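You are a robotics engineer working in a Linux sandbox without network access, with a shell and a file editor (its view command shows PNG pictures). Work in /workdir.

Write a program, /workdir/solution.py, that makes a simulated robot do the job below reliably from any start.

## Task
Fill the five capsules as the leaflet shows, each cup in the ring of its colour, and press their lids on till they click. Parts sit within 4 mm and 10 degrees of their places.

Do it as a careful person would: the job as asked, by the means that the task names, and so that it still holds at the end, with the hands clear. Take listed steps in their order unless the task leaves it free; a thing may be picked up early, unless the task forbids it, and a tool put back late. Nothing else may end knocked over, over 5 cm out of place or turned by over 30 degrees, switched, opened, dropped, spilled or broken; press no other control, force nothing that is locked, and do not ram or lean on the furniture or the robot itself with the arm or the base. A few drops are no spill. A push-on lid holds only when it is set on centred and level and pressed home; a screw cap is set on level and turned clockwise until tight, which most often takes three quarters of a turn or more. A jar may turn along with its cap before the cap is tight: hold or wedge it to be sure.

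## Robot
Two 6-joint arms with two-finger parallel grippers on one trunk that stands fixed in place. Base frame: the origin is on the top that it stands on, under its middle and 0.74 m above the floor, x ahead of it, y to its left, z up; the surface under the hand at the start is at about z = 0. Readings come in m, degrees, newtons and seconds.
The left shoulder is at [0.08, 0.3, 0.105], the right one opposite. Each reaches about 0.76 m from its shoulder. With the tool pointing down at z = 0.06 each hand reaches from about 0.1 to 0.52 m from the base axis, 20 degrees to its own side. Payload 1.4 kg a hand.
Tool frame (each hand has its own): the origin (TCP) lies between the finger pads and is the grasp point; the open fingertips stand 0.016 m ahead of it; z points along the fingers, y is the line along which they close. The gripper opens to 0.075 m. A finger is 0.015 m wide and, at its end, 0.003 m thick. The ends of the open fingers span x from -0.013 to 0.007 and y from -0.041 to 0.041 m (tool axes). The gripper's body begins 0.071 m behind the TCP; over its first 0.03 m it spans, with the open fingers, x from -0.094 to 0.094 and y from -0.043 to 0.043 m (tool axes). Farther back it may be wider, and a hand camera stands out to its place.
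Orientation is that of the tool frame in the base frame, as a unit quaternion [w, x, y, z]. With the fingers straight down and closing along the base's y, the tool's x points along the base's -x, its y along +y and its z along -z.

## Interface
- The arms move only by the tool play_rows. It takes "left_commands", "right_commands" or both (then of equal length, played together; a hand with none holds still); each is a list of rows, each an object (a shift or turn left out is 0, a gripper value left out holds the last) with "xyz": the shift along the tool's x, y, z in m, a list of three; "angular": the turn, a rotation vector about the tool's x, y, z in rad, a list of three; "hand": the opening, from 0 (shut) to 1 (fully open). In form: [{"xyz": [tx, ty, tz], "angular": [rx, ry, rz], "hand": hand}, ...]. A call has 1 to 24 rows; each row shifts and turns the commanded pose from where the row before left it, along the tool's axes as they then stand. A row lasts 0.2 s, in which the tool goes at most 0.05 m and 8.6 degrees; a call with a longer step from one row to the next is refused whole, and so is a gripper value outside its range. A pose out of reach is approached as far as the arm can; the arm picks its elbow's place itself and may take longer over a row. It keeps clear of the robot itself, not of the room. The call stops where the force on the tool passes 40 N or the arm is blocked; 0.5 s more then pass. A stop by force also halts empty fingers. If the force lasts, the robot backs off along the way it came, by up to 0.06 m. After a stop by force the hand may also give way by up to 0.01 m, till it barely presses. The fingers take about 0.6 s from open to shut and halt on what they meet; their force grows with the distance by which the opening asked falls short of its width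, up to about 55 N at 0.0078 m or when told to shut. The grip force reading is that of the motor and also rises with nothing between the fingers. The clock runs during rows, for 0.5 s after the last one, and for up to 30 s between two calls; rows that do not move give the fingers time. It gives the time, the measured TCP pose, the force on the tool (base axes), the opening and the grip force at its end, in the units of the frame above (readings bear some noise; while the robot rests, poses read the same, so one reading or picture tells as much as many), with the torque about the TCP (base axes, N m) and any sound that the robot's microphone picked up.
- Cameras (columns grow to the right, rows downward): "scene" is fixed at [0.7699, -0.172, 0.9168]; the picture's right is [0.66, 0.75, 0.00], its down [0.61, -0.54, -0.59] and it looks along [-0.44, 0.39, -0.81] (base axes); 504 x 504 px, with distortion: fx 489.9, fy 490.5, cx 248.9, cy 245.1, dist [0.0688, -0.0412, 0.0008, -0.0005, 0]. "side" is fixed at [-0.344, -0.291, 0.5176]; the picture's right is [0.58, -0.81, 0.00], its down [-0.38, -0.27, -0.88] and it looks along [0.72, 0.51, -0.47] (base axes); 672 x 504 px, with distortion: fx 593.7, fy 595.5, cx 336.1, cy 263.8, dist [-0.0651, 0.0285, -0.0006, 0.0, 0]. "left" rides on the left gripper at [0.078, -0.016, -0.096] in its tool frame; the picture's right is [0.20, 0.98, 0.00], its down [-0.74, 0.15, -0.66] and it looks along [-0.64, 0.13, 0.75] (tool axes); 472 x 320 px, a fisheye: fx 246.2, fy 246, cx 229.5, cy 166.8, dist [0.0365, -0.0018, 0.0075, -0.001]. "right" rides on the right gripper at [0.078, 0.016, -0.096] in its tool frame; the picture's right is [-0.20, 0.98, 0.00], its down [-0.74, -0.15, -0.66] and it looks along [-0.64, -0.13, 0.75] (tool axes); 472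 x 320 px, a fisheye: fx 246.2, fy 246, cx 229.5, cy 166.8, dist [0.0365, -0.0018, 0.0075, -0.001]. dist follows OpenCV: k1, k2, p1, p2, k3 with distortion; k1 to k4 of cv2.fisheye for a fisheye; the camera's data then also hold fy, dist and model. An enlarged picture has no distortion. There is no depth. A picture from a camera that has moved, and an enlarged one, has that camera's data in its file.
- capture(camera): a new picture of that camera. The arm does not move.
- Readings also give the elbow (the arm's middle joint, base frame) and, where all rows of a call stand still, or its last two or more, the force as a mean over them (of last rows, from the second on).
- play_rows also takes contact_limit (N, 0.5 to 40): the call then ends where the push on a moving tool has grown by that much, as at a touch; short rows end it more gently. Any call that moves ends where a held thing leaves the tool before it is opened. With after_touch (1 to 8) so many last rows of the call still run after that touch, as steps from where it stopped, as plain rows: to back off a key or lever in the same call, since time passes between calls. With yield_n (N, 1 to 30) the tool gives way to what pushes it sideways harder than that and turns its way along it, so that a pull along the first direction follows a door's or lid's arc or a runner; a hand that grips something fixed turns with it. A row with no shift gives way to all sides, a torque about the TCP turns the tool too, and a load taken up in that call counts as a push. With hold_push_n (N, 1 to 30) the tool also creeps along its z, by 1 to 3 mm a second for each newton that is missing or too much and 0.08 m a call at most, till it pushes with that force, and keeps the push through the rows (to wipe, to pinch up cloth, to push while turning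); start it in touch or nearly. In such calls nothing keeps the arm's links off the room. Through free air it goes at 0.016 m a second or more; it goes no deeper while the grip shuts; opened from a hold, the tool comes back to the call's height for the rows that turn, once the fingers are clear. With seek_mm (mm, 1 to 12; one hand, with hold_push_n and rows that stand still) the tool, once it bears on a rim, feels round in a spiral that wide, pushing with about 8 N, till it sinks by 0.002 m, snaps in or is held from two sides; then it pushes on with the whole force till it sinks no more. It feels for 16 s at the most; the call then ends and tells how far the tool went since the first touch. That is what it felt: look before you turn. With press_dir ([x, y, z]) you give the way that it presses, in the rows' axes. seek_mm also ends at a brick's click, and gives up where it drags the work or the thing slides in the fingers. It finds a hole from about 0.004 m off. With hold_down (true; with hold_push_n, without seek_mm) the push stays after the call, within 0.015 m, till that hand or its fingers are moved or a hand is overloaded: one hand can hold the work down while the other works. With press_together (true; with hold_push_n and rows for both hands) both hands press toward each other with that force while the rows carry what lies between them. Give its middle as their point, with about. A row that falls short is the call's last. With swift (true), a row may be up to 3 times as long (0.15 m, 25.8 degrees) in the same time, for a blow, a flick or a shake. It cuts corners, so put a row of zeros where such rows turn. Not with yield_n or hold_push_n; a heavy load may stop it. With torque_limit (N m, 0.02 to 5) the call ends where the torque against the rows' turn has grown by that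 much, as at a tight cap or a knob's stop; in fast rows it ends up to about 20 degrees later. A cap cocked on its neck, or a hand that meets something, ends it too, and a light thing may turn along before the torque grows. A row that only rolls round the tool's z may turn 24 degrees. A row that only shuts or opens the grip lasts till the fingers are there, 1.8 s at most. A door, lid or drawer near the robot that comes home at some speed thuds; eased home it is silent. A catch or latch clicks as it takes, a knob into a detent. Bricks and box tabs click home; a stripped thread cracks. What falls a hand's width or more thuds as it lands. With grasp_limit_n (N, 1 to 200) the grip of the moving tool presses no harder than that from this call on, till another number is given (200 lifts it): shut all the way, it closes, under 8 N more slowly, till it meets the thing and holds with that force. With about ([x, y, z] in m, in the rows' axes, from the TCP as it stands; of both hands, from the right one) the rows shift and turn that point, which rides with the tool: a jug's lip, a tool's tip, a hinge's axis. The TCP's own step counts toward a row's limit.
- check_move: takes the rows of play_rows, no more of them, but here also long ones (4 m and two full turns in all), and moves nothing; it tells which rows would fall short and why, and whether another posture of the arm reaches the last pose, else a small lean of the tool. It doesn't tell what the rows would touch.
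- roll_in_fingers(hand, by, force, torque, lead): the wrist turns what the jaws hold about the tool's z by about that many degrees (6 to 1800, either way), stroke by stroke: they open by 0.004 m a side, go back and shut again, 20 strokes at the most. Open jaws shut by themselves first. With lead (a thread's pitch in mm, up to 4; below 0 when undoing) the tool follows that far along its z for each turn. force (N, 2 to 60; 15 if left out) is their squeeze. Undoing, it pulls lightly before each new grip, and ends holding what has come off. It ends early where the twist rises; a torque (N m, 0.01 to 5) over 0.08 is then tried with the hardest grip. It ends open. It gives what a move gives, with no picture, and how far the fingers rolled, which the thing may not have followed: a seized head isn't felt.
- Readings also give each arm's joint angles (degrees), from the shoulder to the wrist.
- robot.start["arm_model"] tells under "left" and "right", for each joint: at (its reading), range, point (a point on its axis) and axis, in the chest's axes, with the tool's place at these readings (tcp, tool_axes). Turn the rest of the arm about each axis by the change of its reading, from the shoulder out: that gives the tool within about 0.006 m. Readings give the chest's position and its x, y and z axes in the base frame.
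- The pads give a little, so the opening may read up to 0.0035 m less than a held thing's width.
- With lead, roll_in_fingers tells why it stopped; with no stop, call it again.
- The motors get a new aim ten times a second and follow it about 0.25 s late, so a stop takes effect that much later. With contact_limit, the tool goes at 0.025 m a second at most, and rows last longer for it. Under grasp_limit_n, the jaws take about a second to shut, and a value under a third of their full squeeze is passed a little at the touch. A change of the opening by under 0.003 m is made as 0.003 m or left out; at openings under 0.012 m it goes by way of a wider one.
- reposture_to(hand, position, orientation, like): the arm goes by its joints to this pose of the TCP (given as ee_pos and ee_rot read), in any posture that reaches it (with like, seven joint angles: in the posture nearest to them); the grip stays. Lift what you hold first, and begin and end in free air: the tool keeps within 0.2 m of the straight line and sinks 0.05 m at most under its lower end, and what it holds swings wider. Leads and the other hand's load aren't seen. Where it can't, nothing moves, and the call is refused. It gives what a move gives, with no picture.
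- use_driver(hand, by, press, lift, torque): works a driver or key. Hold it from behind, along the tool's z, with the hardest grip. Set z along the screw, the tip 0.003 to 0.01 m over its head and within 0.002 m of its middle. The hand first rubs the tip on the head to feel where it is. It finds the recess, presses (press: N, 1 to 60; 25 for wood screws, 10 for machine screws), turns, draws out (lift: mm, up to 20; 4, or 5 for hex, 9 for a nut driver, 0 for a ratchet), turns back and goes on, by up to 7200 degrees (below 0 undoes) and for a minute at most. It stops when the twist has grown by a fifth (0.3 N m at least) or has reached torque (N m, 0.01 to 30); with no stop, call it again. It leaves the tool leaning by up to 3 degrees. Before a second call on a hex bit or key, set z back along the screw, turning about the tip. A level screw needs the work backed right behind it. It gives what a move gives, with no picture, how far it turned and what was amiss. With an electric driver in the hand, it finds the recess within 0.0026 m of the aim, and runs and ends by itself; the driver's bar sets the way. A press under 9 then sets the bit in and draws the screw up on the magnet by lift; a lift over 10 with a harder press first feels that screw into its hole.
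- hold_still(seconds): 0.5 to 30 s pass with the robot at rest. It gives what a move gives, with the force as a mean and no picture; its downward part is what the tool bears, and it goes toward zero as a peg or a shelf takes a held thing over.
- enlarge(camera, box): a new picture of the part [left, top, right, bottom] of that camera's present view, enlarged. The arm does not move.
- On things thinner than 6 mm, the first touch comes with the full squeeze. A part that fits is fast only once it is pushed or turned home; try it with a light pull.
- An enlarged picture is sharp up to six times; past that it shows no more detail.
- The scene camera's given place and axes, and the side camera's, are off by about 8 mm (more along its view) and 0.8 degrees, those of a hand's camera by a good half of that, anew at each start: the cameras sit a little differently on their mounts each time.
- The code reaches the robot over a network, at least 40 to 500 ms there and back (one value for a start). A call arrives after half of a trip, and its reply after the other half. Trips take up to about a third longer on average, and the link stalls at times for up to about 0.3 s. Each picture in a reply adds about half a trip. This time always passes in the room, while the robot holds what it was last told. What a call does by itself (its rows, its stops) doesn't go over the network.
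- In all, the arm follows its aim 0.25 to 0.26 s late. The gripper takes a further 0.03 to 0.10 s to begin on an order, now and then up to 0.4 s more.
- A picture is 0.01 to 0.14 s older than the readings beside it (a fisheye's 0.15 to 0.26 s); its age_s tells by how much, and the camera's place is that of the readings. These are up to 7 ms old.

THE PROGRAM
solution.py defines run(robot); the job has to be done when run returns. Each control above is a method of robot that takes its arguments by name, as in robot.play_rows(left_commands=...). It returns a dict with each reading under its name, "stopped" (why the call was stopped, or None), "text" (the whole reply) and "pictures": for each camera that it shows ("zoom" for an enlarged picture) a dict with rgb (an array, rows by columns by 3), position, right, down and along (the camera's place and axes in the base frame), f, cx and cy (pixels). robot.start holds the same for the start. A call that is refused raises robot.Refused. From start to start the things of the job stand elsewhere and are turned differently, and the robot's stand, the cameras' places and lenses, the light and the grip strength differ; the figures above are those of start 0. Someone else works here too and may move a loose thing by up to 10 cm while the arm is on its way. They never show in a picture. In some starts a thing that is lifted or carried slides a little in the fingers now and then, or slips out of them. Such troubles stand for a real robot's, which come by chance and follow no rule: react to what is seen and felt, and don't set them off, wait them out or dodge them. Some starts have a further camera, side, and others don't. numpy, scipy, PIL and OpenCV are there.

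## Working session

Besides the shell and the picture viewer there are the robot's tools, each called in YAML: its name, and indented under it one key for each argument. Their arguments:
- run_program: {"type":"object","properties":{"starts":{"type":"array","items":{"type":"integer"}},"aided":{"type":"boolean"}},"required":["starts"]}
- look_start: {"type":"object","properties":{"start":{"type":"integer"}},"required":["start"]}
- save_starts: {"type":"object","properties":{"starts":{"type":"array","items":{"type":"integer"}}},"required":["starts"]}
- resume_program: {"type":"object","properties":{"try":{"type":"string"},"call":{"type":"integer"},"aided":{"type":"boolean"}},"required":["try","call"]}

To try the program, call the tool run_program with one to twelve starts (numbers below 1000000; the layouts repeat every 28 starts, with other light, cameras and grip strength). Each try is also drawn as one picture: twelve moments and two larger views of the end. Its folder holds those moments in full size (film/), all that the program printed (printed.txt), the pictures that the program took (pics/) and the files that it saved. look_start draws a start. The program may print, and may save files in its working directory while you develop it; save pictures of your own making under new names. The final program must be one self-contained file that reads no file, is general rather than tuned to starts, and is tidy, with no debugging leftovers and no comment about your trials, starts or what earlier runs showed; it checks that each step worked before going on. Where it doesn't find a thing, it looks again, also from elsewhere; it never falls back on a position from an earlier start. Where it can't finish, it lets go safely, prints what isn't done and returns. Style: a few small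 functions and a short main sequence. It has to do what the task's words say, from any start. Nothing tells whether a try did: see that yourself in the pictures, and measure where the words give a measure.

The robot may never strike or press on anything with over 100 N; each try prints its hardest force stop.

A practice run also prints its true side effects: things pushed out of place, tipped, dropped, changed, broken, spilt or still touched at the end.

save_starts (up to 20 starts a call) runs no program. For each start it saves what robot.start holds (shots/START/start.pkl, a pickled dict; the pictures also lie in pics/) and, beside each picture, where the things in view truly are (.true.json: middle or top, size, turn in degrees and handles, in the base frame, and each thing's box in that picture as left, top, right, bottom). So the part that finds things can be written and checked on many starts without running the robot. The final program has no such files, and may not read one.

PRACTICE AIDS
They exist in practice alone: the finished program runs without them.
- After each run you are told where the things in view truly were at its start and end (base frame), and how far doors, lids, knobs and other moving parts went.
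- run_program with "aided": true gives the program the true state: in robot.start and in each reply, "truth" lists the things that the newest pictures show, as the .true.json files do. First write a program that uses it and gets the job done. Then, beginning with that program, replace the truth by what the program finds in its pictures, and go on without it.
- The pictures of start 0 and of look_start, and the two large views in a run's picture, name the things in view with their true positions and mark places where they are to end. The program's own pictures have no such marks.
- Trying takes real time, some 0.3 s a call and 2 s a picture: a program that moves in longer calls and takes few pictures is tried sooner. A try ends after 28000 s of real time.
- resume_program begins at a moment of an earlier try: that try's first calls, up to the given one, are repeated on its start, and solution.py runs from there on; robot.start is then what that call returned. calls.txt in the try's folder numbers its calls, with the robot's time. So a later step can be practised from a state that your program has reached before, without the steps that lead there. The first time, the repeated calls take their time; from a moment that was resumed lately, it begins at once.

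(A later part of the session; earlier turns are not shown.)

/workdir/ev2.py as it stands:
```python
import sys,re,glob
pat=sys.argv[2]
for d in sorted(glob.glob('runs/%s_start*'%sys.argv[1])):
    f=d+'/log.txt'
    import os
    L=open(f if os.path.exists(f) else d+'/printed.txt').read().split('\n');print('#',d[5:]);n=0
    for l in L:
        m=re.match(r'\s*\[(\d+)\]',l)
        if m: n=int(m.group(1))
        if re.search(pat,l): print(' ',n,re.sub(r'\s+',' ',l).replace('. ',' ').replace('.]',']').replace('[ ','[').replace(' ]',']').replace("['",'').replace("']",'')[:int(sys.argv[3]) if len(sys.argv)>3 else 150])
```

```bash
cd /workdir && export OMP_NUM_THREADS=1; cat ev7.py; python ev7.py 038 2>&1 | head -60; cat hist.py; cat dev.py; cat main_job.py
```

```text
# clearance between opened fingers and the cup's mouth at each toy release
import sys,re,glob,pickle,numpy as np
import solution as S
from solution import *
import builtins;print=builtins.print
C=dict(duck='green',die='pink',car='blue',star='red',ball='yellow')
def gap(tool,opening,cup):
    P=[]
    for side in(-1,1):
        for up in np.arange(0,24,.25):
            back=-5.4-19.6*up/24;th=2.5+4.3*up/24
            P+=[(x,side*(opening/2+.24+th),16-up) for x in(7,back)]
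    W=(placed(tool,np.array(P)*MM)-cup)/MM;W=W[W[:,2]<29]
    return (18.72-np.hypot(W[:,0],W[:,1]).max(),29-W[:,2].min()) if len(W) else (9,0)
R={k:[] for k in C}
for d in sorted(sum((glob.glob('runs/%s_*'%a) for a in sys.argv[1].split(',')),[])):
    L=open(d+'/log.txt').read().split('\n');log={}
    f=open(d+'/log.pkl','rb')
    while True:
        try:n,k,a,r=pickle.load(f);log[n]=r
        except EOFError:break
    for i,l in enumerate(L):
        m=re.match(r'\s+release (duck|die|car|star|ball)',l)
        if not m: continue
        t=m.group(1);nx=next(int(re.match(r'\s*\[(\d+)\]',q).group(1)) for q in L[i:] if ' look ' in q)
        g=[int(re.match(r'\s*\[(\d+)\]',q).group(1)) for q in L[i:i+5] if '] grip' in q][-1]
        st=pickle.loads(pickle.load(open(d+'/look%03d.pkl'%nx,'rb'))[0]);tool=st['arm']['seen_at'][-1]
        cup=next(x for x in st['things'] if x['name']==C[t]+' cup')['pose'][:3,3]
        tr=lambda n,*w:next((np.r_[np.array(x['centre'][:2])*1e3,x['yaw'],x['tilt']] for x in log[n].get('truth') or [] if all(q in x['name'] for q in w)),np.full(4,np.nan))
        o0,o1=log[g-1]['left_opening']*1e3,log[g]['left_opening']*1e3
        dt=tr(g,t)-tr(g-1,t);dc=tr(g,C[t],'cup')-tr(g-1,C[t],'cup');ax=about_z(yaw_of(tool))[:2,:2]
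        R[t].append('%-7s lean %2.0f op %.1f>%.1f gap %+.1f>%+.1f depth %4.1f | toy moved x%+.1f y%+.1f t%d cup %+d,%+d y%+d'%(d[5:].replace('start',''),tilt_of(tool@np.diag([1,-1,-1,1])),o0,o1,gap(tool,o0,cup)[0],*gap(tool,o1,cup),*(dt[:2]@ax),np.nan_to_num(tr(g-1,t)[3]),*np.nan_to_num(dc[:3])))
for t in R:
    print(t);[print('  ',x) for x in R[t]]
duck
   038_32  lean 19 op 17.4>19.2 gap +2.2>+1.5 depth  9.3 | toy moved x+0.0 y+0.0 t1 cup +0,+0 y+0
   038_37  lean 20 op 17.2>20.2 gap +2.3>+1.1 depth  9.6 | toy moved x+0.0 y+0.0 t1 cup +0,+0 y+3
   038_39  lean 21 op 17.5>20.3 gap +2.0>+0.8 depth  9.5 | toy moved x+0.7 y+0.7 t1 cup +0,+0 y+0
   038_42  lean 21 op 17.3>18.8 gap +2.0>+1.3 depth 10.4 | toy moved x-0.7 y+0.7 t1 cup +0,+0 y+0
   038_49  lean 20 op 17.2>20.4 gap +3.4>+2.0 depth  7.4 | toy moved x-0.0 y+1.4 t2 cup -1,+0 y+1
   038_50  lean 20 op 17.0>18.9 gap +2.4>+1.6 depth  8.1 | toy moved x+0.7 y+0.7 t1 cup +0,+0 y+0
die
   038_32  lean 20 op 17.6>20.6 gap +0.9>-0.3 depth 12.4 | toy moved x+0.7 y-0.7 t0 cup +2,+1 y+2
   038_37  lean 20 op 17.6>20.6 gap +1.1>-0.1 depth 12.6 | toy moved x-0.7 y+0.7 t1 cup +0,+1 y-1
   038_39  lean 20 op 17.7>20.5 gap +1.1>-0.0 depth 10.7 | toy moved x-0.7 y-0.7 t1 cup +0,+0 y+0
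   038_42  lean 20 op 17.7>20.5 gap +0.9>-0.2 depth 12.7 | toy moved x+0.0 y+0.0 t1 cup +0,+0 y+0
   038_49  lean 20 op 17.6>20.6 gap +1.5>+0.2 depth 10.1 | toy moved x+0.0 y+0.0 t1 cup -1,+0 y-1
   038_50  lean 20 op 17.6>20.5 gap +0.9>-0.3 depth 11.3 | toy moved x+0.0 y+0.0 t0 cup +1,+0 y-3
car
   038_32  lean 21 op 12.5>15.5 gap +4.3>+3.2 depth 11.3 | toy moved x+0.0 y+0.0 t0 cup +0,+0 y+0
   038_37  lean 21 op 12.5>15.5 gap +2.9>+1.8 depth 14.1 | toy moved x+0.0 y+0.0 t1 cup +0,+0 y+0
   038_39  lean 21 op 12.5>15.6 gap +3.6>+2.4 depth 13.7 | toy moved x+0.0 y+0.0 t1 cup +0,+0 y+0
   038_49  lean 21 op 12.4>15.6 gap +4.6>+3.3 depth 10.9 | toy moved x+0.0 y+0.0 t0 cup +0,+0 y+0
   038_50  lean 20 op 11.2>14.1 gap +4.2>+3.1 depth 12.1 | toy moved x+0.0 y+0.0 t1 cup +0,+0 y+0
star
   038_32  lean 20 op 23.9>26.7 gap +4.0>+2.7 depth  0.2 | toy moved x+0.0 y+0.0 t1 cup +0,+1 y+0
   038_37  lean 20 op 23.9>26.9 gap +1.7>+0.3 depth  0.8 | toy moved x+0.0 y+0.0 t0 cup +0,+0 y+0
   038_39  lean 21 op 23.9>27.0 gap +9.0>+9.0 depth  0.0 | toy moved x+0.5 y-1.3 t0 cup +1,+1 y+0
   038_42  lean 20 op 23.9>27.0 gap +1.4>-0.1 depth  1.9 | toy moved x+0.9 y-0.5 t1 cup +0,+1 y-1
   038_49  lean 20 op 23.8>26.8 gap +1.7>+0.3 depth  0.8 | toy moved x-0.5 y-0.9 t0 cup +0,+0 y+0
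   038_50  lean 20 op 24.0>26.9 gap +1.8>+0.5 depth  0.3 | toy moved x+0.0 y+0.0 t1 cup +0,+1 y-1
ball
   038_32  lean 20 op 22.4>25.3 gap +3.0>+1.7 depth  0.7 | toy moved x+0.3 y+1.4 t79 cup +2,-2 y-6
   038_37  lean 22 op 22.7>23.5 gap +0.5>+0.1 depth  1.6 | toy moved x+4.2 y+2.7 t2 cup +0,+1 y-1
   038_39  lean 23 op 23.0>25.6 gap +3.5>+2.3 depth  0.1 | toy moved x+0.0 y+0.0 t1 cup +0,+0 y+0
   038_42  lean 20 op 23.0>26.0 gap +3.3>+1.9 depth  0.4 | toy moved x+0.0 y+0.0 t1 cup +0,+0 y+1
   038_49  lean 20 op 23.0>24.4 gap +1.8>+1.2 depth  1.8 | toy moved x+0.0 y+0.0 t1 cup +0,+0 y+0
   038_50  lean 23 op 23.0>25.9 gap +3.4>+2.0 depth  0.8 | toy moved x+0.9 y+0.5 t1 cup +0,+0 y+0
import sys,pickle,numpy as np
f=open('runs/%s/log.pkl'%sys.argv[1],'rb');a,b=map(int,sys.argv[2].split('-'))
while True:
    try: n,k,g,r=pickle.load(f)
    except EOFError: break
    if a<=n<=b and k=='play_rows':
        T=r.get('truth') or []
        print(n,'op%.1f'%(r['left_opening']*1e3),(np.array(r['left_ee_pos'])*1e3).round(1).tolist(),'F%.0f'%r['left_contact_force'][2],' | '.join('%s y%d t%d'%((np.array(x['centre'])*1e3).round().astype(int).tolist(),x['yaw'],x['tilt']) for w in sys.argv[3:] for x in T if all(q in x['name'] for q in w.split('_'))))

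# ================= dev harness
import pickle, os, time, builtins
def print(*a,**k):
    if LOGTO:
        with open(LOGTO,'a') as o: builtins.print(*a,file=o,**k)
    else: builtins.print(*a,**k)
LOGTO=None
def DEBUG(*a): print('  ',*a)
np.set_printoptions(precision=1,suppress=True,linewidth=200)
U=np.array([1e3]*3+[57.3]*3)
class Spy:
    def __init__(s,robot): s.__dict__.update(r=robot,n=0,last=None)
    def __getattr__(s,k):
        f=getattr(s.r,k)
        if k in('start','Refused'): return f
        def g(**a):
            s.n+=1;r=f(**a)
            with open('log.pkl','ab') as o: pickle.dump((s.n,k,a,{q:x for q,x in r.items() if q!='pictures'}),o)
            if k=='enlarge': s.zoom=r['pictures']['zoom']
            if r.get('truth'): s.truth=r['truth']
            if k not in('enlarge','capture'):
                s.last=r
                extra=[l for l in r['text'].split('\n') if not l.startswith(('left_','right_','chest','time','left joints','right joints'))]
                if r['stopped'] or any(w in r['text'].lower() for w in('sound','click','thud','heard')): print('  [%d] TEXT'%s.n,extra)
            return r
        return g
_look=Cell.look
def look(s,*a,**k):
    t0=time.process_time();goal=s.arm.goal;pre=s.arm.pose;was={t:t.pose is not None for t in s.things}
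    st=state(s);v=_look(s,*a,**k);n=s.robot.n
    pickle.dump((st,{k:x for k,x in s.arm.reading.items() if k!='pictures'},s.robot.zoom),open('look%03d.pkl'%n,'wb'))
    inv=s.seen_in(v)
    print(' [%d] look %.1fs miss'%(n,time.process_time()-t0),difference(goal,s.arm.pose)*U,'jump',difference(s.arm.pose,pre)*U,
      ('hold %s m%.2f'%(np.r_[s.hold[:3,3]*1e3,(s.held.pose[:2,2])*57.3],s.held.match) if s.held else ''),
      ' '.join(('+' if t.pose is not None else '-')+t.name for t in s.things if was[t]!=(t.pose is not None)),
      ' '.join('%s?%.2f'%(t.name,t.match) for t in inv if t.match<.45 and t.shown>.4))
    cv2.imwrite('L%03d.jpg'%n,overlay(v,s.standing()+([s.held] if s.held else []))[...,::-1])
    return v
Cell.look=look
_grip=Arm.grip
def grip(s,o,*a):
    _grip(s,o,*a);print(' [%d] grip %.1f -> %.1f mm, %.1f N'%(s.robot.n,o*1e3,s.opening*1e3,s.reading['left_grip_force']))
Arm.grip=grip
def state(cell):
    return pickle.dumps(dict(cell={k:v for k,v in cell.__dict__.items() if k not in('robot','arm','things','rings','cups','toys','lids','held','lid_of')},lid_of={c:cell.things.index(l) for c,l in cell.lid_of.items()},arm={k:v for k,v in cell.arm.__dict__.items() if k not in('reading','robot')},
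      things=[{k:v for k,v in t.__dict__.items() if k!='shape'} for t in cell.things],held=cell.things.index(cell.held) if cell.held else None))
def save(cell,tag):
    open('state%03d.pkl'%cell.robot.n,'wb').write(state(cell))
    print('== %s: call %d, t=%.0f'%(tag,cell.robot.n,cell.arm.reading['time']))
def build(st):
    d=pickle.loads(st)
    class R: start=pickle.load(open('/workdir/shots/1/start.pkl','rb'))
    cell=Cell(R);cell.__dict__.update(d['cell']);cell.arm.__dict__.update(d['arm'])
    for t,e in zip(cell.things,d['things']): t.__dict__.update(e)
    cell.lid_of={c:cell.things[i] for c,i in d.get('lid_of',{}).items()}
    cell.held=None if d['held'] is None else cell.things[d['held']]
    return cell
def restore(robot,run,n):
    cell=build(open('/workdir/runs/%s/state%03d.pkl'%(run,n),'rb').read())
    cell.robot=cell.arm.robot=Spy(robot);cell.robot.n=n
    cell.arm.reading=cell.robot.hold_still(seconds=0.5)
    if cell.arm.lag.ndim>1: cell.arm.lag=Arm.STICTION.copy();cell.arm.sag=np.zeros(6);cell.arm.anchor()
    return cell
def dump(cell):
    if cell.rings['green'].pose is None: return
    R=about_z(cell.holder_yaw());o=cell.rings['pink'].position-R@[0,.032,0]
    print('MAP yaw %.1f'%cell.holder_yaw(),'; '.join('%s %s'%(t.name,'?' if t.pose is None else str(((t.position-o)@R)[:2]*1e3)+(' %.0f'%wrapped(yaw_of(t.pose)-cell.holder_yaw()) if t.shape.symmetry else '')) for t in cell.things))

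_trim=Arm.trim
def trim(s,goal,*a,**k):
    b=difference(goal,s.pose)*U;_trim(s,goal,*a,**k)
    if VERBOSE: print('      trim',b[:3],'->',difference(goal,s.pose)*U)
Arm.trim=trim
VERBOSE=False

def true(cell,name):
    t=cell.robot.capture(camera='scene')['truth'];t=t['things'] if isinstance(t,dict) else t
    t=[x for x in t if name in x['name']]
    if not t:
        t=cell.robot.capture(camera='left')['truth'];t=t['things'] if isinstance(t,dict) else t;t=[x for x in t if name in x['name']]
    return np.array([*np.array(t[0]['centre'])*1e3,t[0]['yaw'],t[0]['tilt']]) if t else np.full(5,np.nan)

def truth(cell,names=None,tag=''):
    r=cell.robot.capture(camera='scene');t=r.get('truth')
    if not t: return
    t=t['things'] if isinstance(t,dict) else t
    old=getattr(cell.robot,'_t',None) if False else TRUE.get('t')
    key=lambda x:(x['name'],tuple(x['centre']),round(x['yaw']),x['tilt'])
    seen=TRUE.setdefault('seen',set());new=[x for x in t if key(x) not in seen];first=not seen;seen.update(map(key,t))
    if not first: print('   TRUE',tag,'; '.join('%s %s y%.0f t%s'%(x['name'].replace(' capsule',''),np.array(x['centre'])*1e3,x['yaw'],x['tilt']) for x in new))
TRUE={}
_inspect=Cell.inspect
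def inspect(s,t,goal):
    r=_inspect(s,t,goal);print('   inspect',t.name,r,'m%.2f s%.2f'%(t.match,t.shown));return r
Cell.inspect=inspect
_inspect_toy=Cell.inspect_toy
def inspect_toy(s,t,c,goal):
    r=_inspect_toy(s,t,c,goal);print('   inspect',t.name,r,'m%.2f s%.2f'%(1,1));return r
Cell.inspect_toy=inspect_toy
_recover=Cell.recover
def recover(s):
    print('TROUBLE call',s.robot.n,'held',s.held and s.held.name,'tool',s.arm.pose[:3,3]*1e3,'opening',s.arm.opening)
    save(s,'trouble');_recover(s);truth(s,tag='after trouble')
Cell.recover=recover
def verdict(cell):
    t=cell.robot.capture(camera='scene').get('truth')
    if not t: return
    t=t['things'] if isinstance(t,dict) else t
    print('END',' '.join('%s%s'%(x['name'].replace(' capsule','').replace(' ','_'),(np.array(x['centre'])*1e3).astype(int).tolist()) for x in t if 'lid' in x['name']).replace(', ',','))
_release=Cell.release
def release(s,gap,pose,support):
    t=s.held;est=difference(t.pose,pose)*U
    T=getattr(s.robot,'truth',None) if 'truth' in s.robot.__dict__ else None
    if T:
        T=T['things'] if isinstance(T,dict) else T
        T=[x for x in T if t.name.split()[-1] in x['name'] and t.name.split()[0] in x['name']]
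        T=sorted(T,key=lambda x:-x['centre'][2])[:1]
    print('   release',t.name,'est',est,'true',['%s y%.0f t%s'%(np.array(x['centre'])*1e3,x['yaw'],x['tilt']) for x in T or []])
    _release(s,gap,pose,support)
Cell.release=release
_run=run;_attempt=attempt;_survey=Cell.survey
def attempt(cell,step,c):
    ok=_attempt(cell,step,c);truth(cell);save(cell,'%s %s %s'%(step.__name__,c,ok));return ok
def survey(cell):
    global CELL;CELL=cell
    truth(cell);_survey(cell);dump(cell);save(cell,'survey');print(np.degrees(cell.arm.backlash).round(2).tolist())
Cell.survey=survey
def run(robot):
    global LOGTO;LOGTO='log.txt'
    _run(Spy(robot));truth(CELL);verdict(CELL);builtins.print('faults',CELL.faults)
```

```bash
cd /workdir && export OMP_NUM_THREADS=1; python ev2.py 038 "^(set_cup|put_toy|close_caps|TROUBLE|Stopped)|TEXT.*(leant|stopped|thud)" 200 | head -90
```

```text
# 038_start32
  341 put_toy, red: the star isn't where it was
  341 TROUBLE call 341 held None tool [403.6 167.1 120.5] opening 0.0267
  354 put_toy, red: the star isn't where it was
  354 TROUBLE call 354 held None tool [493.2 214.2 130.9] opening 0.0287
  383 put_toy, red: the star isn't where it was
  383 TROUBLE call 383 held None tool [240 -140.5 133.3] opening 0.0305
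  418 put_toy, yellow: a part has moved
  418 TROUBLE call 418 held None tool [588.9 305.1 32.1] opening 0.035
  560 put_toy, red: the star can't be found
  560 TROUBLE call 560 held None tool [567.8 354.2 132.9] opening 0.0253
  621 put_toy, red: the star can't be found
  621 TROUBLE call 621 held None tool [168 -108.6 129.2] opening 0.0335
  682 put_toy, red: the star can't be found
  682 TROUBLE call 682 held None tool [569.2 350.8 132] opening 0.0414
# 038_start37
  433 put_toy, yellow: the ball isn't where it was
  433 TROUBLE call 433 held None tool [344.9 121.2 117.8] opening 0.0238
  492 put_toy, yellow: the ball can't be reached
  492 TROUBLE call 492 held None tool [549.2 300.9 134] opening 0.0283
  498 put_toy, yellow: the ball can't be reached
  498 TROUBLE call 498 held None tool [550.1 299.6 130.3] opening 0.0288
  505 put_toy, yellow: the ball can't be reached
  505 TROUBLE call 505 held None tool [550.3 300.1 130.3] opening 0.029
  552 put_toy, yellow: the ball can't be reached
  552 TROUBLE call 552 held None tool [548.6 301.6 132.5] opening 0.0294
  558 put_toy, yellow: the ball can't be reached
  558 TROUBLE call 558 held None tool [549 302.2 131.3] opening 0.0297
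# 038_start39
  429 put_toy, yellow: the ball isn't where it was
  429 TROUBLE call 429 held None tool [351.4 119.3 119.3] opening 0.0256
  491 put_toy, yellow: the ball can't be found
  491 TROUBLE call 491 held None tool [566.8 347 125.4] opening 0.0302
  552 put_toy, yellow: the ball can't be found
  552 TROUBLE call 552 held None tool [166.2 -105.3 130.8] opening 0.0312
  614 put_toy, yellow: the ball can't be found
  614 TROUBLE call 614 held None tool [566 348 126] opening 0.0391
  675 put_toy, yellow: the ball can't be found
  675 TROUBLE call 675 held None tool [168.9 -102.9 130.5] opening 0.0471
  736 put_toy, yellow: the ball can't be found
  736 TROUBLE call 736 held None tool [565.9 346.7 124.8] opening 0.0551
# 038_start42
  259 put_toy, pink: a part has moved
  259 TROUBLE call 259 held None tool [282.4 2.2 46] opening 0.0213
  274 put_toy, pink: the die isn't where it was
  274 TROUBLE call 274 held None tool [227.4 -10.8 57] opening 0.0232
  289 put_toy, pink: the die isn't where it was
  289 TROUBLE call 289 held None tool [229.1 -15.2 57.7] opening 0.0238
  299 put_toy, blue: the car isn't where it was
  299 TROUBLE call 299 held None tool [506.4 216.4 118] opening 0.0241
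  334 put_toy, blue: the car can't be reached
  334 TROUBLE call 334 held None tool [446.9 203.6 129.7] opening 0.0232
  340 put_toy, blue: the car can't be reached
  340 TROUBLE call 340 held None tool [446.7 203.3 129.6] opening 0.0243
  479 put_toy, blue: the car isn't where it was
  479 TROUBLE call 479 held None tool [538.6 33 132.5] opening 0.0236
  529 put_toy, blue: the car can't be reached
  529 TROUBLE call 529 held None tool [542.5 179.2 125.3] opening 0.0256
  535 put_toy, blue: the car can't be reached
  535 TROUBLE call 535 held None tool [540.7 180.2 132.8] opening 0.0236
  568 close_capsule, green: the lid isn't where it was
  568 TROUBLE call 568 held None tool [437.2 159.4 111.7] opening 0.0532
  629 close_capsule, green: the lid can't be found
  629 TROUBLE call 629 held None tool [164.2 -63 132.3] opening 0.0612
  690 close_capsule, green: the lid can't be found
  690 TROUBLE call 690 held None tool [570.5 298.2 130.6] opening 0.0692
  882 close_capsule, green: the lid can't be found
  882 TROUBLE call 882 held None tool [570.6 297.3 128.6] opening 0.0
  943 close_capsule, green: the lid can't be found
  943 TROUBLE call 943 held None tool [165 -62.9 129.2] opening 0.008
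  1004 close_capsule, green: the lid can't be found
  1004 TROUBLE call 1004 held None tool [572 297.4 129.7] opening 0.016
# 038_start49
  377 put_toy, red: the star isn't where it was
  377 TROUBLE call 377 held None tool [409.3 164.1 120] opening 0.0268
  439 put_toy, red: the star can't be found
  439 TROUBLE call 439 held None tool [162.9 -130.9 129.8] opening 0.0296
  500 put_toy, red: the star can't be found
  500 TROUBLE call 500 held None tool [566.5 366.3 135.2] opening 0.0376
  553 put_toy, yellow: the ball isn't where it was
  553 TROUBLE call 553 held None tool [356.7 111.1 118.4] opening 0.0244
  615 put_toy, yellow: the ball can't be found
  615 TROUBLE call 615 held None tool [569.9 369.2 131.1] opening 0.0304
  628 put_toy, yellow: the ball isn't where it was
  628 TROUBLE call 628 held None tool [550.7 301.7 131.8] opening 0.0308
  690 put_toy, red: the star can't be found
  690 TROUBLE call 690 held None tool [162.9 -131.9 131.2] opening 0.0388
  751 put_toy, red: the star can't be found
  751 TROUBLE call 751 held None tool [565.4 366.1 130.7] opening 0.0468
  812 put_toy, red: the star can't be found
```

```bash
cd /workdir && export OMP_NUM_THREADS=1; for a in "32 322-341 star red_cup" "49 360-377 star red_cup" "37 415-433 ball yellow_cup" "39 412-429 ball yellow_cup" "42 232-256 duck green_cup"; do set -- $a; echo "# $a"; python hist.py 038_start$1 $2 $3 $4; done
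```

```text
# 32 322-341 star red_cup
322 op23.7 [234.3, -46.5, 36.3] F-0 [240, -42, 14] y-135 t0 | [370, 186, 43] y-156 t0
325 op23.7 [368.0, 186.2, 130.1] F0 [369, 185, 112] y-135 t1 | [370, 186, 43] y-156 t0
327 op23.7 [369.0, 187.1, 86.3] F-1 [370, 186, 68] y-135 t1 | [370, 186, 43] y-156 t0
329 op23.7 [368.7, 185.8, 75.3] F0 [370, 184, 57] y-135 t0 | [370, 186, 43] y-156 t0
331 op23.7 [369.3, 187.0, 76.6] F0 [370, 185, 58] y-135 t0 | [370, 186, 43] y-156 t0
333 op23.7 [369.2, 187.7, 71.7] F0 [370, 186, 53] y-135 t1 | [370, 186, 43] y-156 t0
334 op23.7 [369.2, 187.7, 71.8] F-0 [370, 186, 53] y-135 t1 | [370, 186, 43] y-156 t0
335 op23.9 [369.0, 186.5, 71.9] F0 [370, 186, 53] y-135 t1 | [370, 186, 43] y-156 t0
336 op23.9 [369.1, 186.7, 71.9] F-0 [370, 186, 53] y-135 t1 | [370, 186, 43] y-156 t0
337 op26.7 [369.3, 187.4, 72.1] F0 [370, 186, 39] y-135 t1 | [370, 187, 43] y-156 t1
338 op26.7 [368.1, 186.6, 81.6] F-0 [369, 186, 48] y-135 t1 | [369, 187, 52] y-156 t1
339 op26.7 [368.1, 186.8, 106.9] F-0 [369, 186, 74] y-135 t1 | [369, 187, 78] y-156 t1
340 op26.7 [403.2, 170.9, 119.5] F-0 [399, 175, 89] y-93 t19 | [400, 175, 93] y-113 t19
# 49 360-377 star red_cup
361 op23.6 [369.0, 184.5, 86.6] F0 [370, 186, 67] y-135 t0 | [370, 186, 43] y-155 t0
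362 op23.6 [368.8, 183.0, 90.6] F-0 [370, 184, 71] y-135 t1 | [370, 186, 43] y-155 t0
363 op23.6 [368.5, 183.0, 88.1] F-0 [370, 185, 69] y-135 t0 | [370, 186, 43] y-155 t0
365 op23.6 [367.8, 184.0, 74.7] F-1 [369, 186, 55] y-135 t0 | [370, 186, 43] y-155 t0
367 op23.6 [369.5, 183.3, 77.4] F-1 [371, 185, 58] y-134 t1 | [370, 186, 43] y-155 t0
369 op23.6 [369.3, 183.9, 72.9] F-0 [370, 185, 53] y-134 t0 | [370, 186, 43] y-155 t0
370 op23.6 [369.4, 183.9, 73.0] F0 [370, 185, 53] y-134 t0 | [370, 186, 43] y-155 t0
371 op23.8 [369.4, 183.7, 73.1] F-0 [370, 185, 54] y-134 t0 | [370, 186, 43] y-155 t0
372 op23.8 [369.4, 183.5, 73.2] F-1 [370, 185, 54] y-134 t0 | [370, 186, 43] y-155 t0
373 op26.8 [369.3, 183.2, 73.4] F-1 [371, 185, 39] y-134 t2 | [370, 186, 43] y-155 t2
374 op26.8 [369.1, 182.9, 81.9] F-0 [370, 185, 48] y-134 t2 | [370, 186, 52] y-155 t2
375 op26.8 [370.4, 182.2, 105.4] F-1 [371, 184, 71] y-134 t2 | [371, 185, 75] y-155 t2
376 op26.8 [405.7, 165.7, 118.6] F-1 [400, 174, 89] y-94 t20 | [400, 174, 93] y-114 t20
# 37 415-433 ball yellow_cup
415 op22.5 [313.3, 145.3, 69.4] F3 [319, 138, 65] y-171 t1 | [322, 138, 42] y-178 t1
416 op22.5 [313.4, 145.1, 69.3] F3 [319, 138, 65] y-171 t1 | [322, 138, 42] y-178 t1
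417 op22.5 [313.8, 145.0, 69.7] F4 [319, 137, 65] y-171 t1 | [323, 138, 42] y-178 t1
418 op22.5 [313.7, 144.9, 69.7] F3 [320, 138, 65] y-171 t1 | [323, 138, 42] y-178 t0
420 op22.5 [314.0, 145.1, 69.8] F1 [320, 138, 65] y-171 t1 | [323, 138, 42] y-177 t0
421 op22.5 [314.4, 144.7, 69.3] F4 [320, 137, 65] y-171 t1 | [323, 138, 42] y-177 t1
422 op22.5 [314.2, 145.3, 63.9] F2 [320, 138, 59] y-172 t2 | [322, 138, 44] y-177 t5
423 op22.5 [316.2, 147.0, 68.8] F-0 [322, 140, 64] y-171 t1 | [325, 140, 49] y-176 t6
425 op22.5 [315.3, 146.7, 63.9] F0 [321, 139, 59] y-171 t2 | [323, 139, 44] y-176 t5
426 op22.7 [315.4, 146.8, 64.0] F0 [321, 139, 59] y-171 t2 | [323, 139, 44] y-176 t5
427 op22.7 [315.4, 146.8, 64.0] F-1 [321, 139, 59] y-171 t2 | [323, 139, 44] y-176 t5
428 op22.7 [315.4, 146.7, 64.0] F0 [321, 139, 59] y-171 t2 | [323, 139, 44] y-176 t5
429 op23.5 [315.4, 146.7, 64.1] F1 [316, 139, 44] y-173 t42 | [323, 140, 44] y-177 t5
430 op23.7 [315.8, 146.6, 73.6] F-0 [317, 140, 54] y-173 t42 | [324, 140, 53] y-177 t6
431 op23.7 [316.6, 147.0, 99.0] F0 [318, 139, 79] y-173 t42 | [325, 140, 79] y-177 t6
432 op23.8 [349.6, 123.5, 117.2] F-1 [351, 114, 91] y168 t64 | [351, 121, 92] y-178 t18
# 39 412-429 ball yellow_cup
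413 op22.6 [316.8, 138.7, 81.4] F-0 [321, 137, 69] y-164 t1 | [321, 139, 43] y-163 t0
414 op22.6 [314.7, 139.7, 84.6] F-1 [319, 139, 73] y-164 t1 | [321, 139, 43] y-163 t0
415 op22.6 [315.9, 140.0, 85.0] F-1 [320, 139, 73] y-165 t0 | [321, 139, 43] y-163 t0
417 op22.6 [315.5, 138.9, 72.3] F-1 [320, 138, 60] y-164 t1 | [321, 139, 43] y-163 t0
419 op22.6 [316.1, 139.3, 75.3] F-0 [321, 139, 64] y-165 t1 | [321, 139, 43] y-163 t0
421 op22.6 [315.5, 139.4, 70.8] F-1 [320, 139, 59] y-165 t1 | [321, 139, 43] y-163 t0
422 op23.0 [315.5, 139.5, 70.8] F-0 [320, 139, 59] y-165 t1 | [321, 139, 43] y-163 t0
423 op23.0 [315.5, 139.5, 70.8] F0 [320, 139, 59] y-165 t1 | [321, 139, 43] y-163 t0
424 op23.0 [315.5, 139.5, 70.8] F0 [320, 139, 59] y-165 t1 | [321, 139, 43] y-163 t0
425 op25.6 [315.6, 139.5, 70.8] F1 [320, 139, 43] y-165 t1 | [321, 139, 43] y-163 t1
426 op25.6 [315.0, 140.5, 79.1] F-0 [319, 140, 51] y-165 t1 | [320, 139, 51] y-163 t1
427 op25.6 [314.9, 141.4, 102.7] F-0 [318, 140, 75] y-165 t1 | [319, 140, 75] y-163 t1
428 op25.6 [350.9, 120.0, 118.3] F0 [347, 123, 91] y-162 t23 | [347, 123, 91] y-160 t22
# 42 232-256 duck green_cup
233 op16.9 [434.8, 157.5, 82.4] F0 [438, 166, 72] y-135 t1 | [438, 166, 43] y-156 t0
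235 op16.9 [433.7, 156.0, 83.2] F0 [437, 165, 73] y-136 t2 | [438, 166, 43] y-156 t0
237 op16.9 [433.9, 155.7, 67.0] F-0 [437, 163, 57] y-136 t1 | [438, 166, 43] y-156 t0
239 op16.9 [433.8, 155.4, 67.0] F1 [437, 163, 57] y-136 t1 | [438, 166, 43] y-156 t0
240 op16.9 [434.2, 157.0, 67.1] F0 [437, 165, 57] y-135 t1 | [438, 166, 43] y-156 t0
241 op16.9 [434.5, 157.4, 67.1] F0 [437, 165, 57] y-135 t1 | [438, 166, 43] y-156 t0
243 op16.9 [433.8, 156.6, 62.9] F1 [436, 164, 52] y-135 t1 | [438, 166, 43] y-157 t1
244 op17.3 [433.8, 156.8, 63.0] F-1 [436, 164, 52] y-135 t1 | [438, 166, 43] y-156 t1
245 op17.3 [433.8, 156.8, 63.1] F-0 [436, 164, 52] y-135 t1 | [438, 166, 43] y-156 t1
246 op17.3 [433.8, 156.9, 63.1] F-0 [436, 164, 52] y-135 t1 | [438, 166, 43] y-156 t1
247 op18.8 [434.0, 157.0, 63.2] F1 [437, 164, 43] y-138 t3 | [438, 166, 43] y-156 t3
248 op18.8 [433.4, 157.2, 71.4] F-0 [436, 164, 51] y-138 t3 | [437, 166, 51] y-156 t3
249 op18.8 [433.6, 156.8, 97.5] F0 [436, 164, 77] y-138 t3 | [437, 166, 77] y-156 t3
250 op19.2 [473.3, 148.3, 119.8] F0 [473, 153, 100] y157 t10 | [475, 153, 100] y139 t10
253 op20.3 [473.1, 148.0, 119.8] F0 [473, 153, 99] y157 t10 | [475, 153, 99] y139 t10
255 op20.7 [275.4, -3.7, 134.5] F-0 [282, 4, 111] y131 t3 | [284, 3, 112] y113 t3
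```

```bash
cd /workdir && export OMP_NUM_THREADS=1; ls runs | cut -c1-3 | uniq -c | tail -14; python ev7.py 027,028,029,030,034 2>&1 | head -120; for a in "32 240-262 duck green_cup" "50 240-262 duck green_cup"; do set -- $a; echo "# $a"; grep -n "release duck" runs/038_start$1/log.txt; done
```

```text
      8 025
      1 026
      1 027
      1 028
      8 029
      6 030
      1 031
      1 032
      1 033
      6 034
      1 035
      1 036
      1 037
      6 038
Traceback (most recent call last):
  File "/workdir/ev7.py", line 17, in <module>
    L=open(d+'/log.txt').read().split('\n');log={}
      ~~~~^^^^^^^^^^^^^^
FileNotFoundError: [Errno 2] No such file or directory: 'runs/027_start8/log.txt'
# 32 240-262 duck green_cup
122:   release duck est [-0.  -0.7 14.1 -0.2 -0.1 -0.1] true ['[437. 166.  57.] y-137 t1']
# 50 240-262 duck green_cup
121:   release duck est [ 0.2 -0.5 13.5 -0.  -0.1 -1.3] true ['[437. 167.  54.] y-137 t1']
```

```bash
cd /workdir && export OMP_NUM_THREADS=1; python ev7.py 029,030,034 2>&1 | head -120; for s in 32 50; do sed -n 118,130p runs/038_start$s/log.txt | cut -c1-150; done
```

```text
Traceback (most recent call last):
  File "/workdir/ev7.py", line 17, in <module>
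    L=open(d+'/log.txt').read().split('\n');log={}
      ~~~~^^^^^^^^^^^^^^
FileNotFoundError: [Errno 2] No such file or directory: 'runs/029_start10/log.txt'
 [232] look 0.2s miss [ 0.1  0.6 -0.1  0.2  0.1  0.1] jump [-0.2 -0.5 -0.4 -0.1  0.  -0.1] hold [ 2.5  0.7 21.4 -0.1  0.2] m0.78  
 [234] grip 0.0 -> 17.1 mm, 10.1 N
 [235] grip 0.0 -> 17.4 mm, 6.6 N
 [236] grip 0.0 -> 17.4 mm, 5.1 N
   release duck est [-0.  -0.7 14.1 -0.2 -0.1 -0.1] true ['[437. 166.  57.] y-137 t1']
 [237] grip 20.6 -> 19.2 mm, 0.2 N
 [241] look 0.1s miss [-3.  -2.3 -2.4 -0.3  0.  -0.5] jump [2.  0.8 0.4 0.2 0.4 0.3]   
   inspect duck [-1.5 -2.2  0.   0.  -0.  -1.8] m1.00 s1.00
   TRUE  toy duck [437. 166.  42.] y-137 t0
== put_toy green True: call 242, t=425
 [243] grip 29.0 -> 29.3 mm, 0.1 N
 [246] look 0.1s miss [ 0.2  1.  -3.5 -0.2  0.3 -0.1] jump [-0.7 -0.7  0.3  0.5 -0.1  0.2]   
 [248] look 0.1s miss [ 0.  -0.   1.5 -0.1  0.3 -0.1] jump [-0.6  0.8 -0.2 -0.1 -0.5  0.1]   
 [241] grip 0.0 -> 17.0 mm, 6.1 N
 [242] grip 0.0 -> 17.0 mm, 6.8 N
 [243] grip 0.0 -> 17.0 mm, 5.2 N
   release duck est [ 0.2 -0.5 13.5 -0.  -0.1 -1.3] true ['[437. 167.  54.] y-137 t1']
 [244] grip 20.2 -> 18.9 mm, 0.1 N
 [248] look 0.1s miss [-1.3  0.4 -1.8 -0.2 -0.4 -0. ] jump [ 1.2 -0.3 -0.   0.4  0.4 -0.1]   
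   inspect duck [-1.5 -2.2 -0.   0.   0.  -1.6] m1.00 s1.00
   TRUE  toy duck [437. 166.  42.] y-137 t0
== put_toy green True: call 249, t=378
 [250] grip 29.0 -> 28.8 mm, 0.0 N
 [253] look 0.1s miss [ 1.5  0.7 -0.7 -0.3  0.1 -0. ] jump [-0.7 -0.6  0.4  0.4 -0.  -0.1]   
 [255] look 0.1s miss [ 1.4  0.8  2.7 -0.1 -0.  -0.1] jump [-1.1 -0.4 -0.5 -0.1 -0.1  0.1]   
 [257] look 0.1s miss [-1.4 -0.4  1.  -0.1 -0.1 -0.3] jump [ 1.5  0.6 -0.  -0.  -0.1  0.3]   
```

```bash
cd /workdir && export OMP_NUM_THREADS=1; for d in runs/02[5-9]_* runs/03*; do [ -f $d/log.txt ] && echo -n "${d#runs/} "; done; echo; python ev7.py 030,034 2>&1 | head -120; python hist.py 038_start32 231-241 duck green_cup;  python hist.py 038_start50 238-248 duck green_cup
```

```text
030_start10 030_start20 030_start23 030_start24 030_start3 030_start6 031_start6 032_start6 033_start6 034_start25 034_start26 034_start27 034_start31 034_start33 034_start35 035_start25 036_start25 037_start25 038_start32 038_start37 038_start39 038_start42 038_start49 038_start50 
duck
   030_10  lean 20 op 17.4>21.3 gap +2.7>+1.0 depth  9.7 | toy moved x+0.0 y+0.0 t1 cup +0,+0 y+0
   030_20  lean 20 op 17.3>20.4 gap +1.6>+0.3 depth  7.2 | toy moved x+0.0 y-1.4 t5 cup +0,+0 y+0
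   030_23  lean 20 op 17.8>21.7 gap +3.1>+1.3 depth  7.4 | toy moved x+0.7 y-2.1 t11 cup +0,+0 y-1
   030_24  lean 20 op 17.4>21.3 gap +2.7>+1.0 depth  7.5 | toy moved x+0.0 y+0.0 t1 cup +0,+0 y+0
   030_3   lean 19 op 17.1>20.3 gap +2.4>+1.1 depth 10.2 | toy moved x-0.7 y+0.7 t2 cup +0,+0 y+0
   030_6   lean 20 op 17.2>21.2 gap +3.2>+1.5 depth  7.3 | toy moved x+0.0 y+0.0 t1 cup +0,+0 y+1
   034_25  lean 20 op 17.3>20.2 gap +3.0>+1.7 depth  7.7 | toy moved x+0.0 y+1.4 t2 cup +0,+0 y+1
   034_26  lean 20 op 17.2>19.8 gap +3.5>+2.4 depth  5.3 | toy moved x+0.7 y+0.7 t1 cup +0,+0 y+0
   034_27  lean 20 op 17.4>21.3 gap +3.6>+2.0 depth  7.9 | toy moved x-0.0 y+1.4 t3 cup -1,+0 y+0
   034_31  lean 20 op 17.4>21.3 gap +2.9>+1.3 depth  7.7 | toy moved x+0.0 y+0.0 t0 cup +0,+0 y+0
   034_33  lean 20 op 17.3>20.5 gap +3.2>+1.9 depth  9.2 | toy moved x+0.0 y+0.0 t1 cup +0,+0 y+0
   034_35  lean 20 op 17.4>21.5 gap +1.0>-0.7 depth 10.4 | toy moved x-0.7 y+0.7 t2 cup +0,+1 y+4
die
   030_10  lean 20 op 17.7>20.8 gap +3.3>+2.0 depth  6.8 | toy moved x+0.0 y+0.0 t1 cup +0,-1 y+0
   030_20  lean 20 op 17.8>21.6 gap +2.8>+1.1 depth  8.3 | toy moved x-0.7 y-0.7 t1 cup +0,+0 y-1
   030_23  lean 20 op 17.8>21.8 gap +3.6>+1.8 depth  5.4 | toy moved x+0.0 y+0.0 t1 cup +0,+0 y+0
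   030_24  lean 20 op 17.8>21.8 gap +3.2>+1.4 depth  6.1 | toy moved x+0.0 y+0.0 t1 cup +0,+0 y+0
   030_3   lean 20 op 17.8>21.7 gap +3.4>+1.7 depth  6.4 | toy moved x+0.0 y+0.0 t1 cup +0,+0 y+0
   030_6   lean 20 op 17.8>21.8 gap +3.1>+1.3 depth  7.8 | toy moved x+0.0 y+0.0 t1 cup +0,+0 y+0
   034_25  lean 20 op 17.7>20.7 gap +4.0>+2.7 depth  6.2 | toy moved x+0.0 y+0.0 t0 cup +0,+0 y+0
   034_26  lean 20 op 17.8>21.8 gap +1.9>+0.2 depth  7.9 | toy moved x+0.0 y+0.0 t1 cup +0,+1 y-2
   034_27  lean 20 op 17.6>20.7 gap +2.6>+1.4 depth  7.0 | toy moved x+0.7 y-2.1 t2 cup +0,-1 y-1
   034_31  lean 20 op 17.6>21.6 gap +2.2>+0.6 depth  7.5 | toy moved x+0.7 y-0.7 t0 cup +0,+0 y+1
   034_33  lean 20 op 17.6>20.5 gap +3.2>+1.9 depth  6.7 | toy moved x+2.8 y+0.0 t0 cup +0,+0 y+0
   034_35  lean 21 op 17.8>21.5 gap +3.5>+1.9 depth  6.3 | toy moved x+0.0 y+0.0 t1 cup +0,+0 y+0
car
   030_10  lean 20 op 11.2>15.1 gap +5.2>+3.8 depth  9.6 | toy moved x-3.6 y-0.6 t1 cup +0,+0 y+0
   030_20  lean 20 op 12.5>15.6 gap +2.8>+1.7 depth 13.9 | toy moved x-0.7 y+0.7 t1 cup +0,+0 y+0
   030_23  lean 20 op 12.5>16.6 gap +4.1>+2.5 depth 12.5 | toy moved x+0.0 y+0.0 t0 cup +0,+0 y+0
   030_24  lean 20 op 12.5>16.5 gap +3.3>+1.7 depth 14.1 | toy moved x+0.0 y+0.0 t1 cup +0,+0 y+1
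   030_3   lean 20 op 10.9>14.0 gap +4.1>+3.1 depth 10.8 | toy moved x-0.0 y-1.4 t1 cup +0,+0 y+0
   030_6   lean 20 op 12.5>16.6 gap +3.9>+2.2 depth 11.9 | toy moved x+0.0 y+0.0 t2 cup +0,+0 y+0
   034_25  lean 21 op 12.4>16.6 gap +4.1>+2.5 depth 11.5 | toy moved x+0.0 y+0.0 t0 cup +0,+0 y+0
   034_26  lean 20 op 12.6>16.6 gap +3.7>+2.2 depth 11.1 | toy moved x+4.2 y-0.0 t4 cup +0,+0 y+0
   034_27  lean 21 op 12.5>15.8 gap +2.9>+1.8 depth 13.1 | toy moved x-0.7 y+0.7 t1 cup +0,+0 y+0
   034_31  lean 20 op 12.5>15.4 gap +4.0>+2.8 depth 13.3 | toy moved x+2.1 y+0.7 t3 cup +0,+0 y+0
   034_33  lean 20 op 12.6>16.6 gap +4.5>+3.0 depth 11.2 | toy moved x-0.0 y-1.4 t0 cup +0,+0 y+0
   034_35  lean 21 op 12.6>16.6 gap +4.3>+2.8 depth 11.7 | toy moved x+1.4 y+0.0 t1 cup +0,+0 y+0
star
   030_10  lean 19 op 23.9>27.8 gap +9.0>+9.0 depth  0.0 | toy moved x+1.7 y-1.0 t0 cup +1,+0 y+3
   030_20  lean 20 op 24.0>27.8 gap +4.5>+2.8 depth  0.1 | toy moved x+0.5 y+0.9 t0 cup +2,+0 y+0
   030_23  lean 20 op 24.0>28.0 gap +9.0>+9.0 depth  0.0 | toy moved x-1.3 y-0.4 t0 cup +1,-1 y-3
   030_24  lean 20 op 24.0>27.9 gap +9.0>+9.0 depth  0.0 | toy moved x+0.0 y+0.0 t0 cup +0,+1 y+1
   030_3   lean 20 op 23.8>28.0 gap +9.0>+9.0 depth  0.0 | toy moved x+0.0 y+0.0 t0 cup +0,+0 y+0
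   030_6   lean 20 op 23.9>26.9 gap +1.8>+0.4 depth  0.5 | toy moved x-0.9 y+0.5 t0 cup +0,+0 y-2
   034_25  lean 20 op 23.9>26.9 gap +1.6>+0.2 depth  0.3 | toy moved x+0.0 y+0.0 t0 cup +0,+1 y+5
   034_26  lean 20 op 24.0>28.0 gap +0.9>-1.0 depth  0.4 | toy moved x+0.0 y+0.0 t1 cup +1,+1 y+6
   034_27  lean 20 op 24.0>27.9 gap +2.4>+0.5 depth  0.3 | toy moved x+0.0 y+0.0 t1 cup +3,+2 y-3
   034_31  lean 20 op 24.0>27.9 gap +9.0>+9.0 depth  0.0 | toy moved x-0.5 y-0.9 t1 cup +0,+0 y+0
   034_33  lean 20 op 23.8>27.0 gap +9.0>+9.0 depth  0.0 | toy moved x+0.4 y+0.9 t1 cup +0,+0 y+0
   034_35  lean 20 op 24.1>28.1 gap +1.1>-0.8 depth  0.6 | toy moved x-0.9 y+0.4 t1 cup +2,-1 y+5
ball
   030_10  lean 20 op 22.9>26.0 gap +2.3>+0.9 depth  1.7 | toy moved x-0.3 y-1.4 t1 cup +1,-1 y+1
   030_20  lean 25 op 23.0>26.9 gap +2.6>+0.8 depth  0.8 | toy moved x+0.3 y+1.4 t0 cup +1,-1 y-2
   030_23  lean 20 op 23.0>27.0 gap +9.0>+9.0 depth  0.0 | toy moved x+0.3 y+1.4 t2 cup +0,+0 y+0
   030_24  lean 23 op 22.9>26.8 gap +9.0>+9.0 depth  0.0 | toy moved x+0.0 y+0.0 t1 cup +0,+0 y+0
   030_3   lean 19 op 22.7>25.9 gap +2.9>+1.4 depth  1.3 | toy moved x+0.0 y+0.0 t1 cup +0,+0 y+1
   030_6   lean 19 op 23.0>26.9 gap +1.4>-0.4 depth  1.9 | toy moved x+0.8 y+0.5 t1 cup +0,-1 y-5
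   034_25  lean 21 op 23.0>26.9 gap +9.0>+9.0 depth  0.0 | toy moved x+0.0 y+0.0 t1 cup +0,+0 y+0
   034_26  lean 19 op 22.9>25.9 gap +3.1>+1.7 depth  1.1 | toy moved x-0.5 y+0.8 t1 cup +1,-1 y-4
   034_27  lean 23 op 22.9>26.0 gap +3.8>+2.3 depth  0.6 | toy moved x+0.0 y+0.0 t0 cup +0,+0 y+1
   034_31  lean 20 op 22.7>26.6 gap +9.0>+9.0 depth  0.0 | toy moved x+0.3 y+1.4 t7 cup +0,-1 y+0
   034_33  lean 23 op 23.0>27.0 gap +9.0>+9.0 depth  0.0 | toy moved x-0.9 y-0.5 t1 cup +0,+0 y+0
   034_35  lean 25 op 22.9>25.9 gap +2.4>+1.1 depth  2.3 | toy moved x+0.0 y+0.0 t1 cup +1,-2 y-4
231 op17.1 [433.5, 158.5, 67.6] F-0 [437, 165, 58] y-137 t1 | [438, 167, 43] y-155 t0
233 op17.1 [433.8, 159.3, 66.8] F0 [437, 166, 57] y-137 t1 | [438, 167, 43] y-155 t0
234 op17.1 [433.8, 159.4, 66.8] F-0 [437, 166, 57] y-137 t1 | [438, 167, 43] y-155 t0
235 op17.4 [433.8, 159.4, 66.8] F-0 [437, 166, 57] y-137 t1 | [438, 167, 43] y-155 t0
236 op17.4 [433.9, 159.4, 66.9] F-0 [437, 166, 57] y-137 t1 | [438, 167, 43] y-155 t0
237 op19.2 [433.9, 159.4, 66.9] F0 [437, 166, 42] y-137 t0 | [438, 167, 43] y-155 t0
238 op19.2 [433.3, 160.2, 75.2] F1 [437, 166, 42] y-137 t0 | [438, 167, 43] y-155 t0
239 op19.2 [433.1, 161.1, 101.0] F-0 [437, 166, 42] y-137 t0 | [438, 167, 43] y-155 t0
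240 op19.2 [473.6, 155.2, 121.1] F-1 [437, 166, 42] y-137 t0 | [438, 167, 43] y-155 t0
238 op17.0 [436.2, 165.1, 64.6] F-1 [438, 166, 57] y-137 t1 | [438, 168, 43] y-169 t0
240 op17.0 [435.9, 165.2, 62.1] F0 [437, 167, 54] y-137 t1 | [438, 168, 43] y-169 t0
241 op17.0 [435.9, 165.1, 62.2] F0 [437, 167, 54] y-137 t1 | [438, 168, 43] y-169 t0
242 op17.0 [435.9, 165.1, 62.2] F1 [437, 167, 54] y-137 t1 | [438, 168, 43] y-169 t0
243 op17.0 [436.0, 165.5, 62.2] F-0 [437, 167, 54] y-137 t1 | [438, 168, 43] y-169 t0
244 op18.9 [436.0, 165.3, 62.3] F-1 [437, 166, 42] y-137 t0 | [438, 168, 43] y-169 t0
245 op18.9 [436.4, 164.6, 73.8] F0 [437, 166, 42] y-137 t0 | [438, 168, 43] y-169 t0
246 op18.9 [437.2, 164.7, 100.8] F-0 [437, 166, 42] y-137 t0 | [438, 168, 43] y-169 t0
247 op18.9 [472.8, 157.3, 118.8] F-0 [437, 166, 42] y-137 t0 | [438, 168, 43] y-169 t0
```

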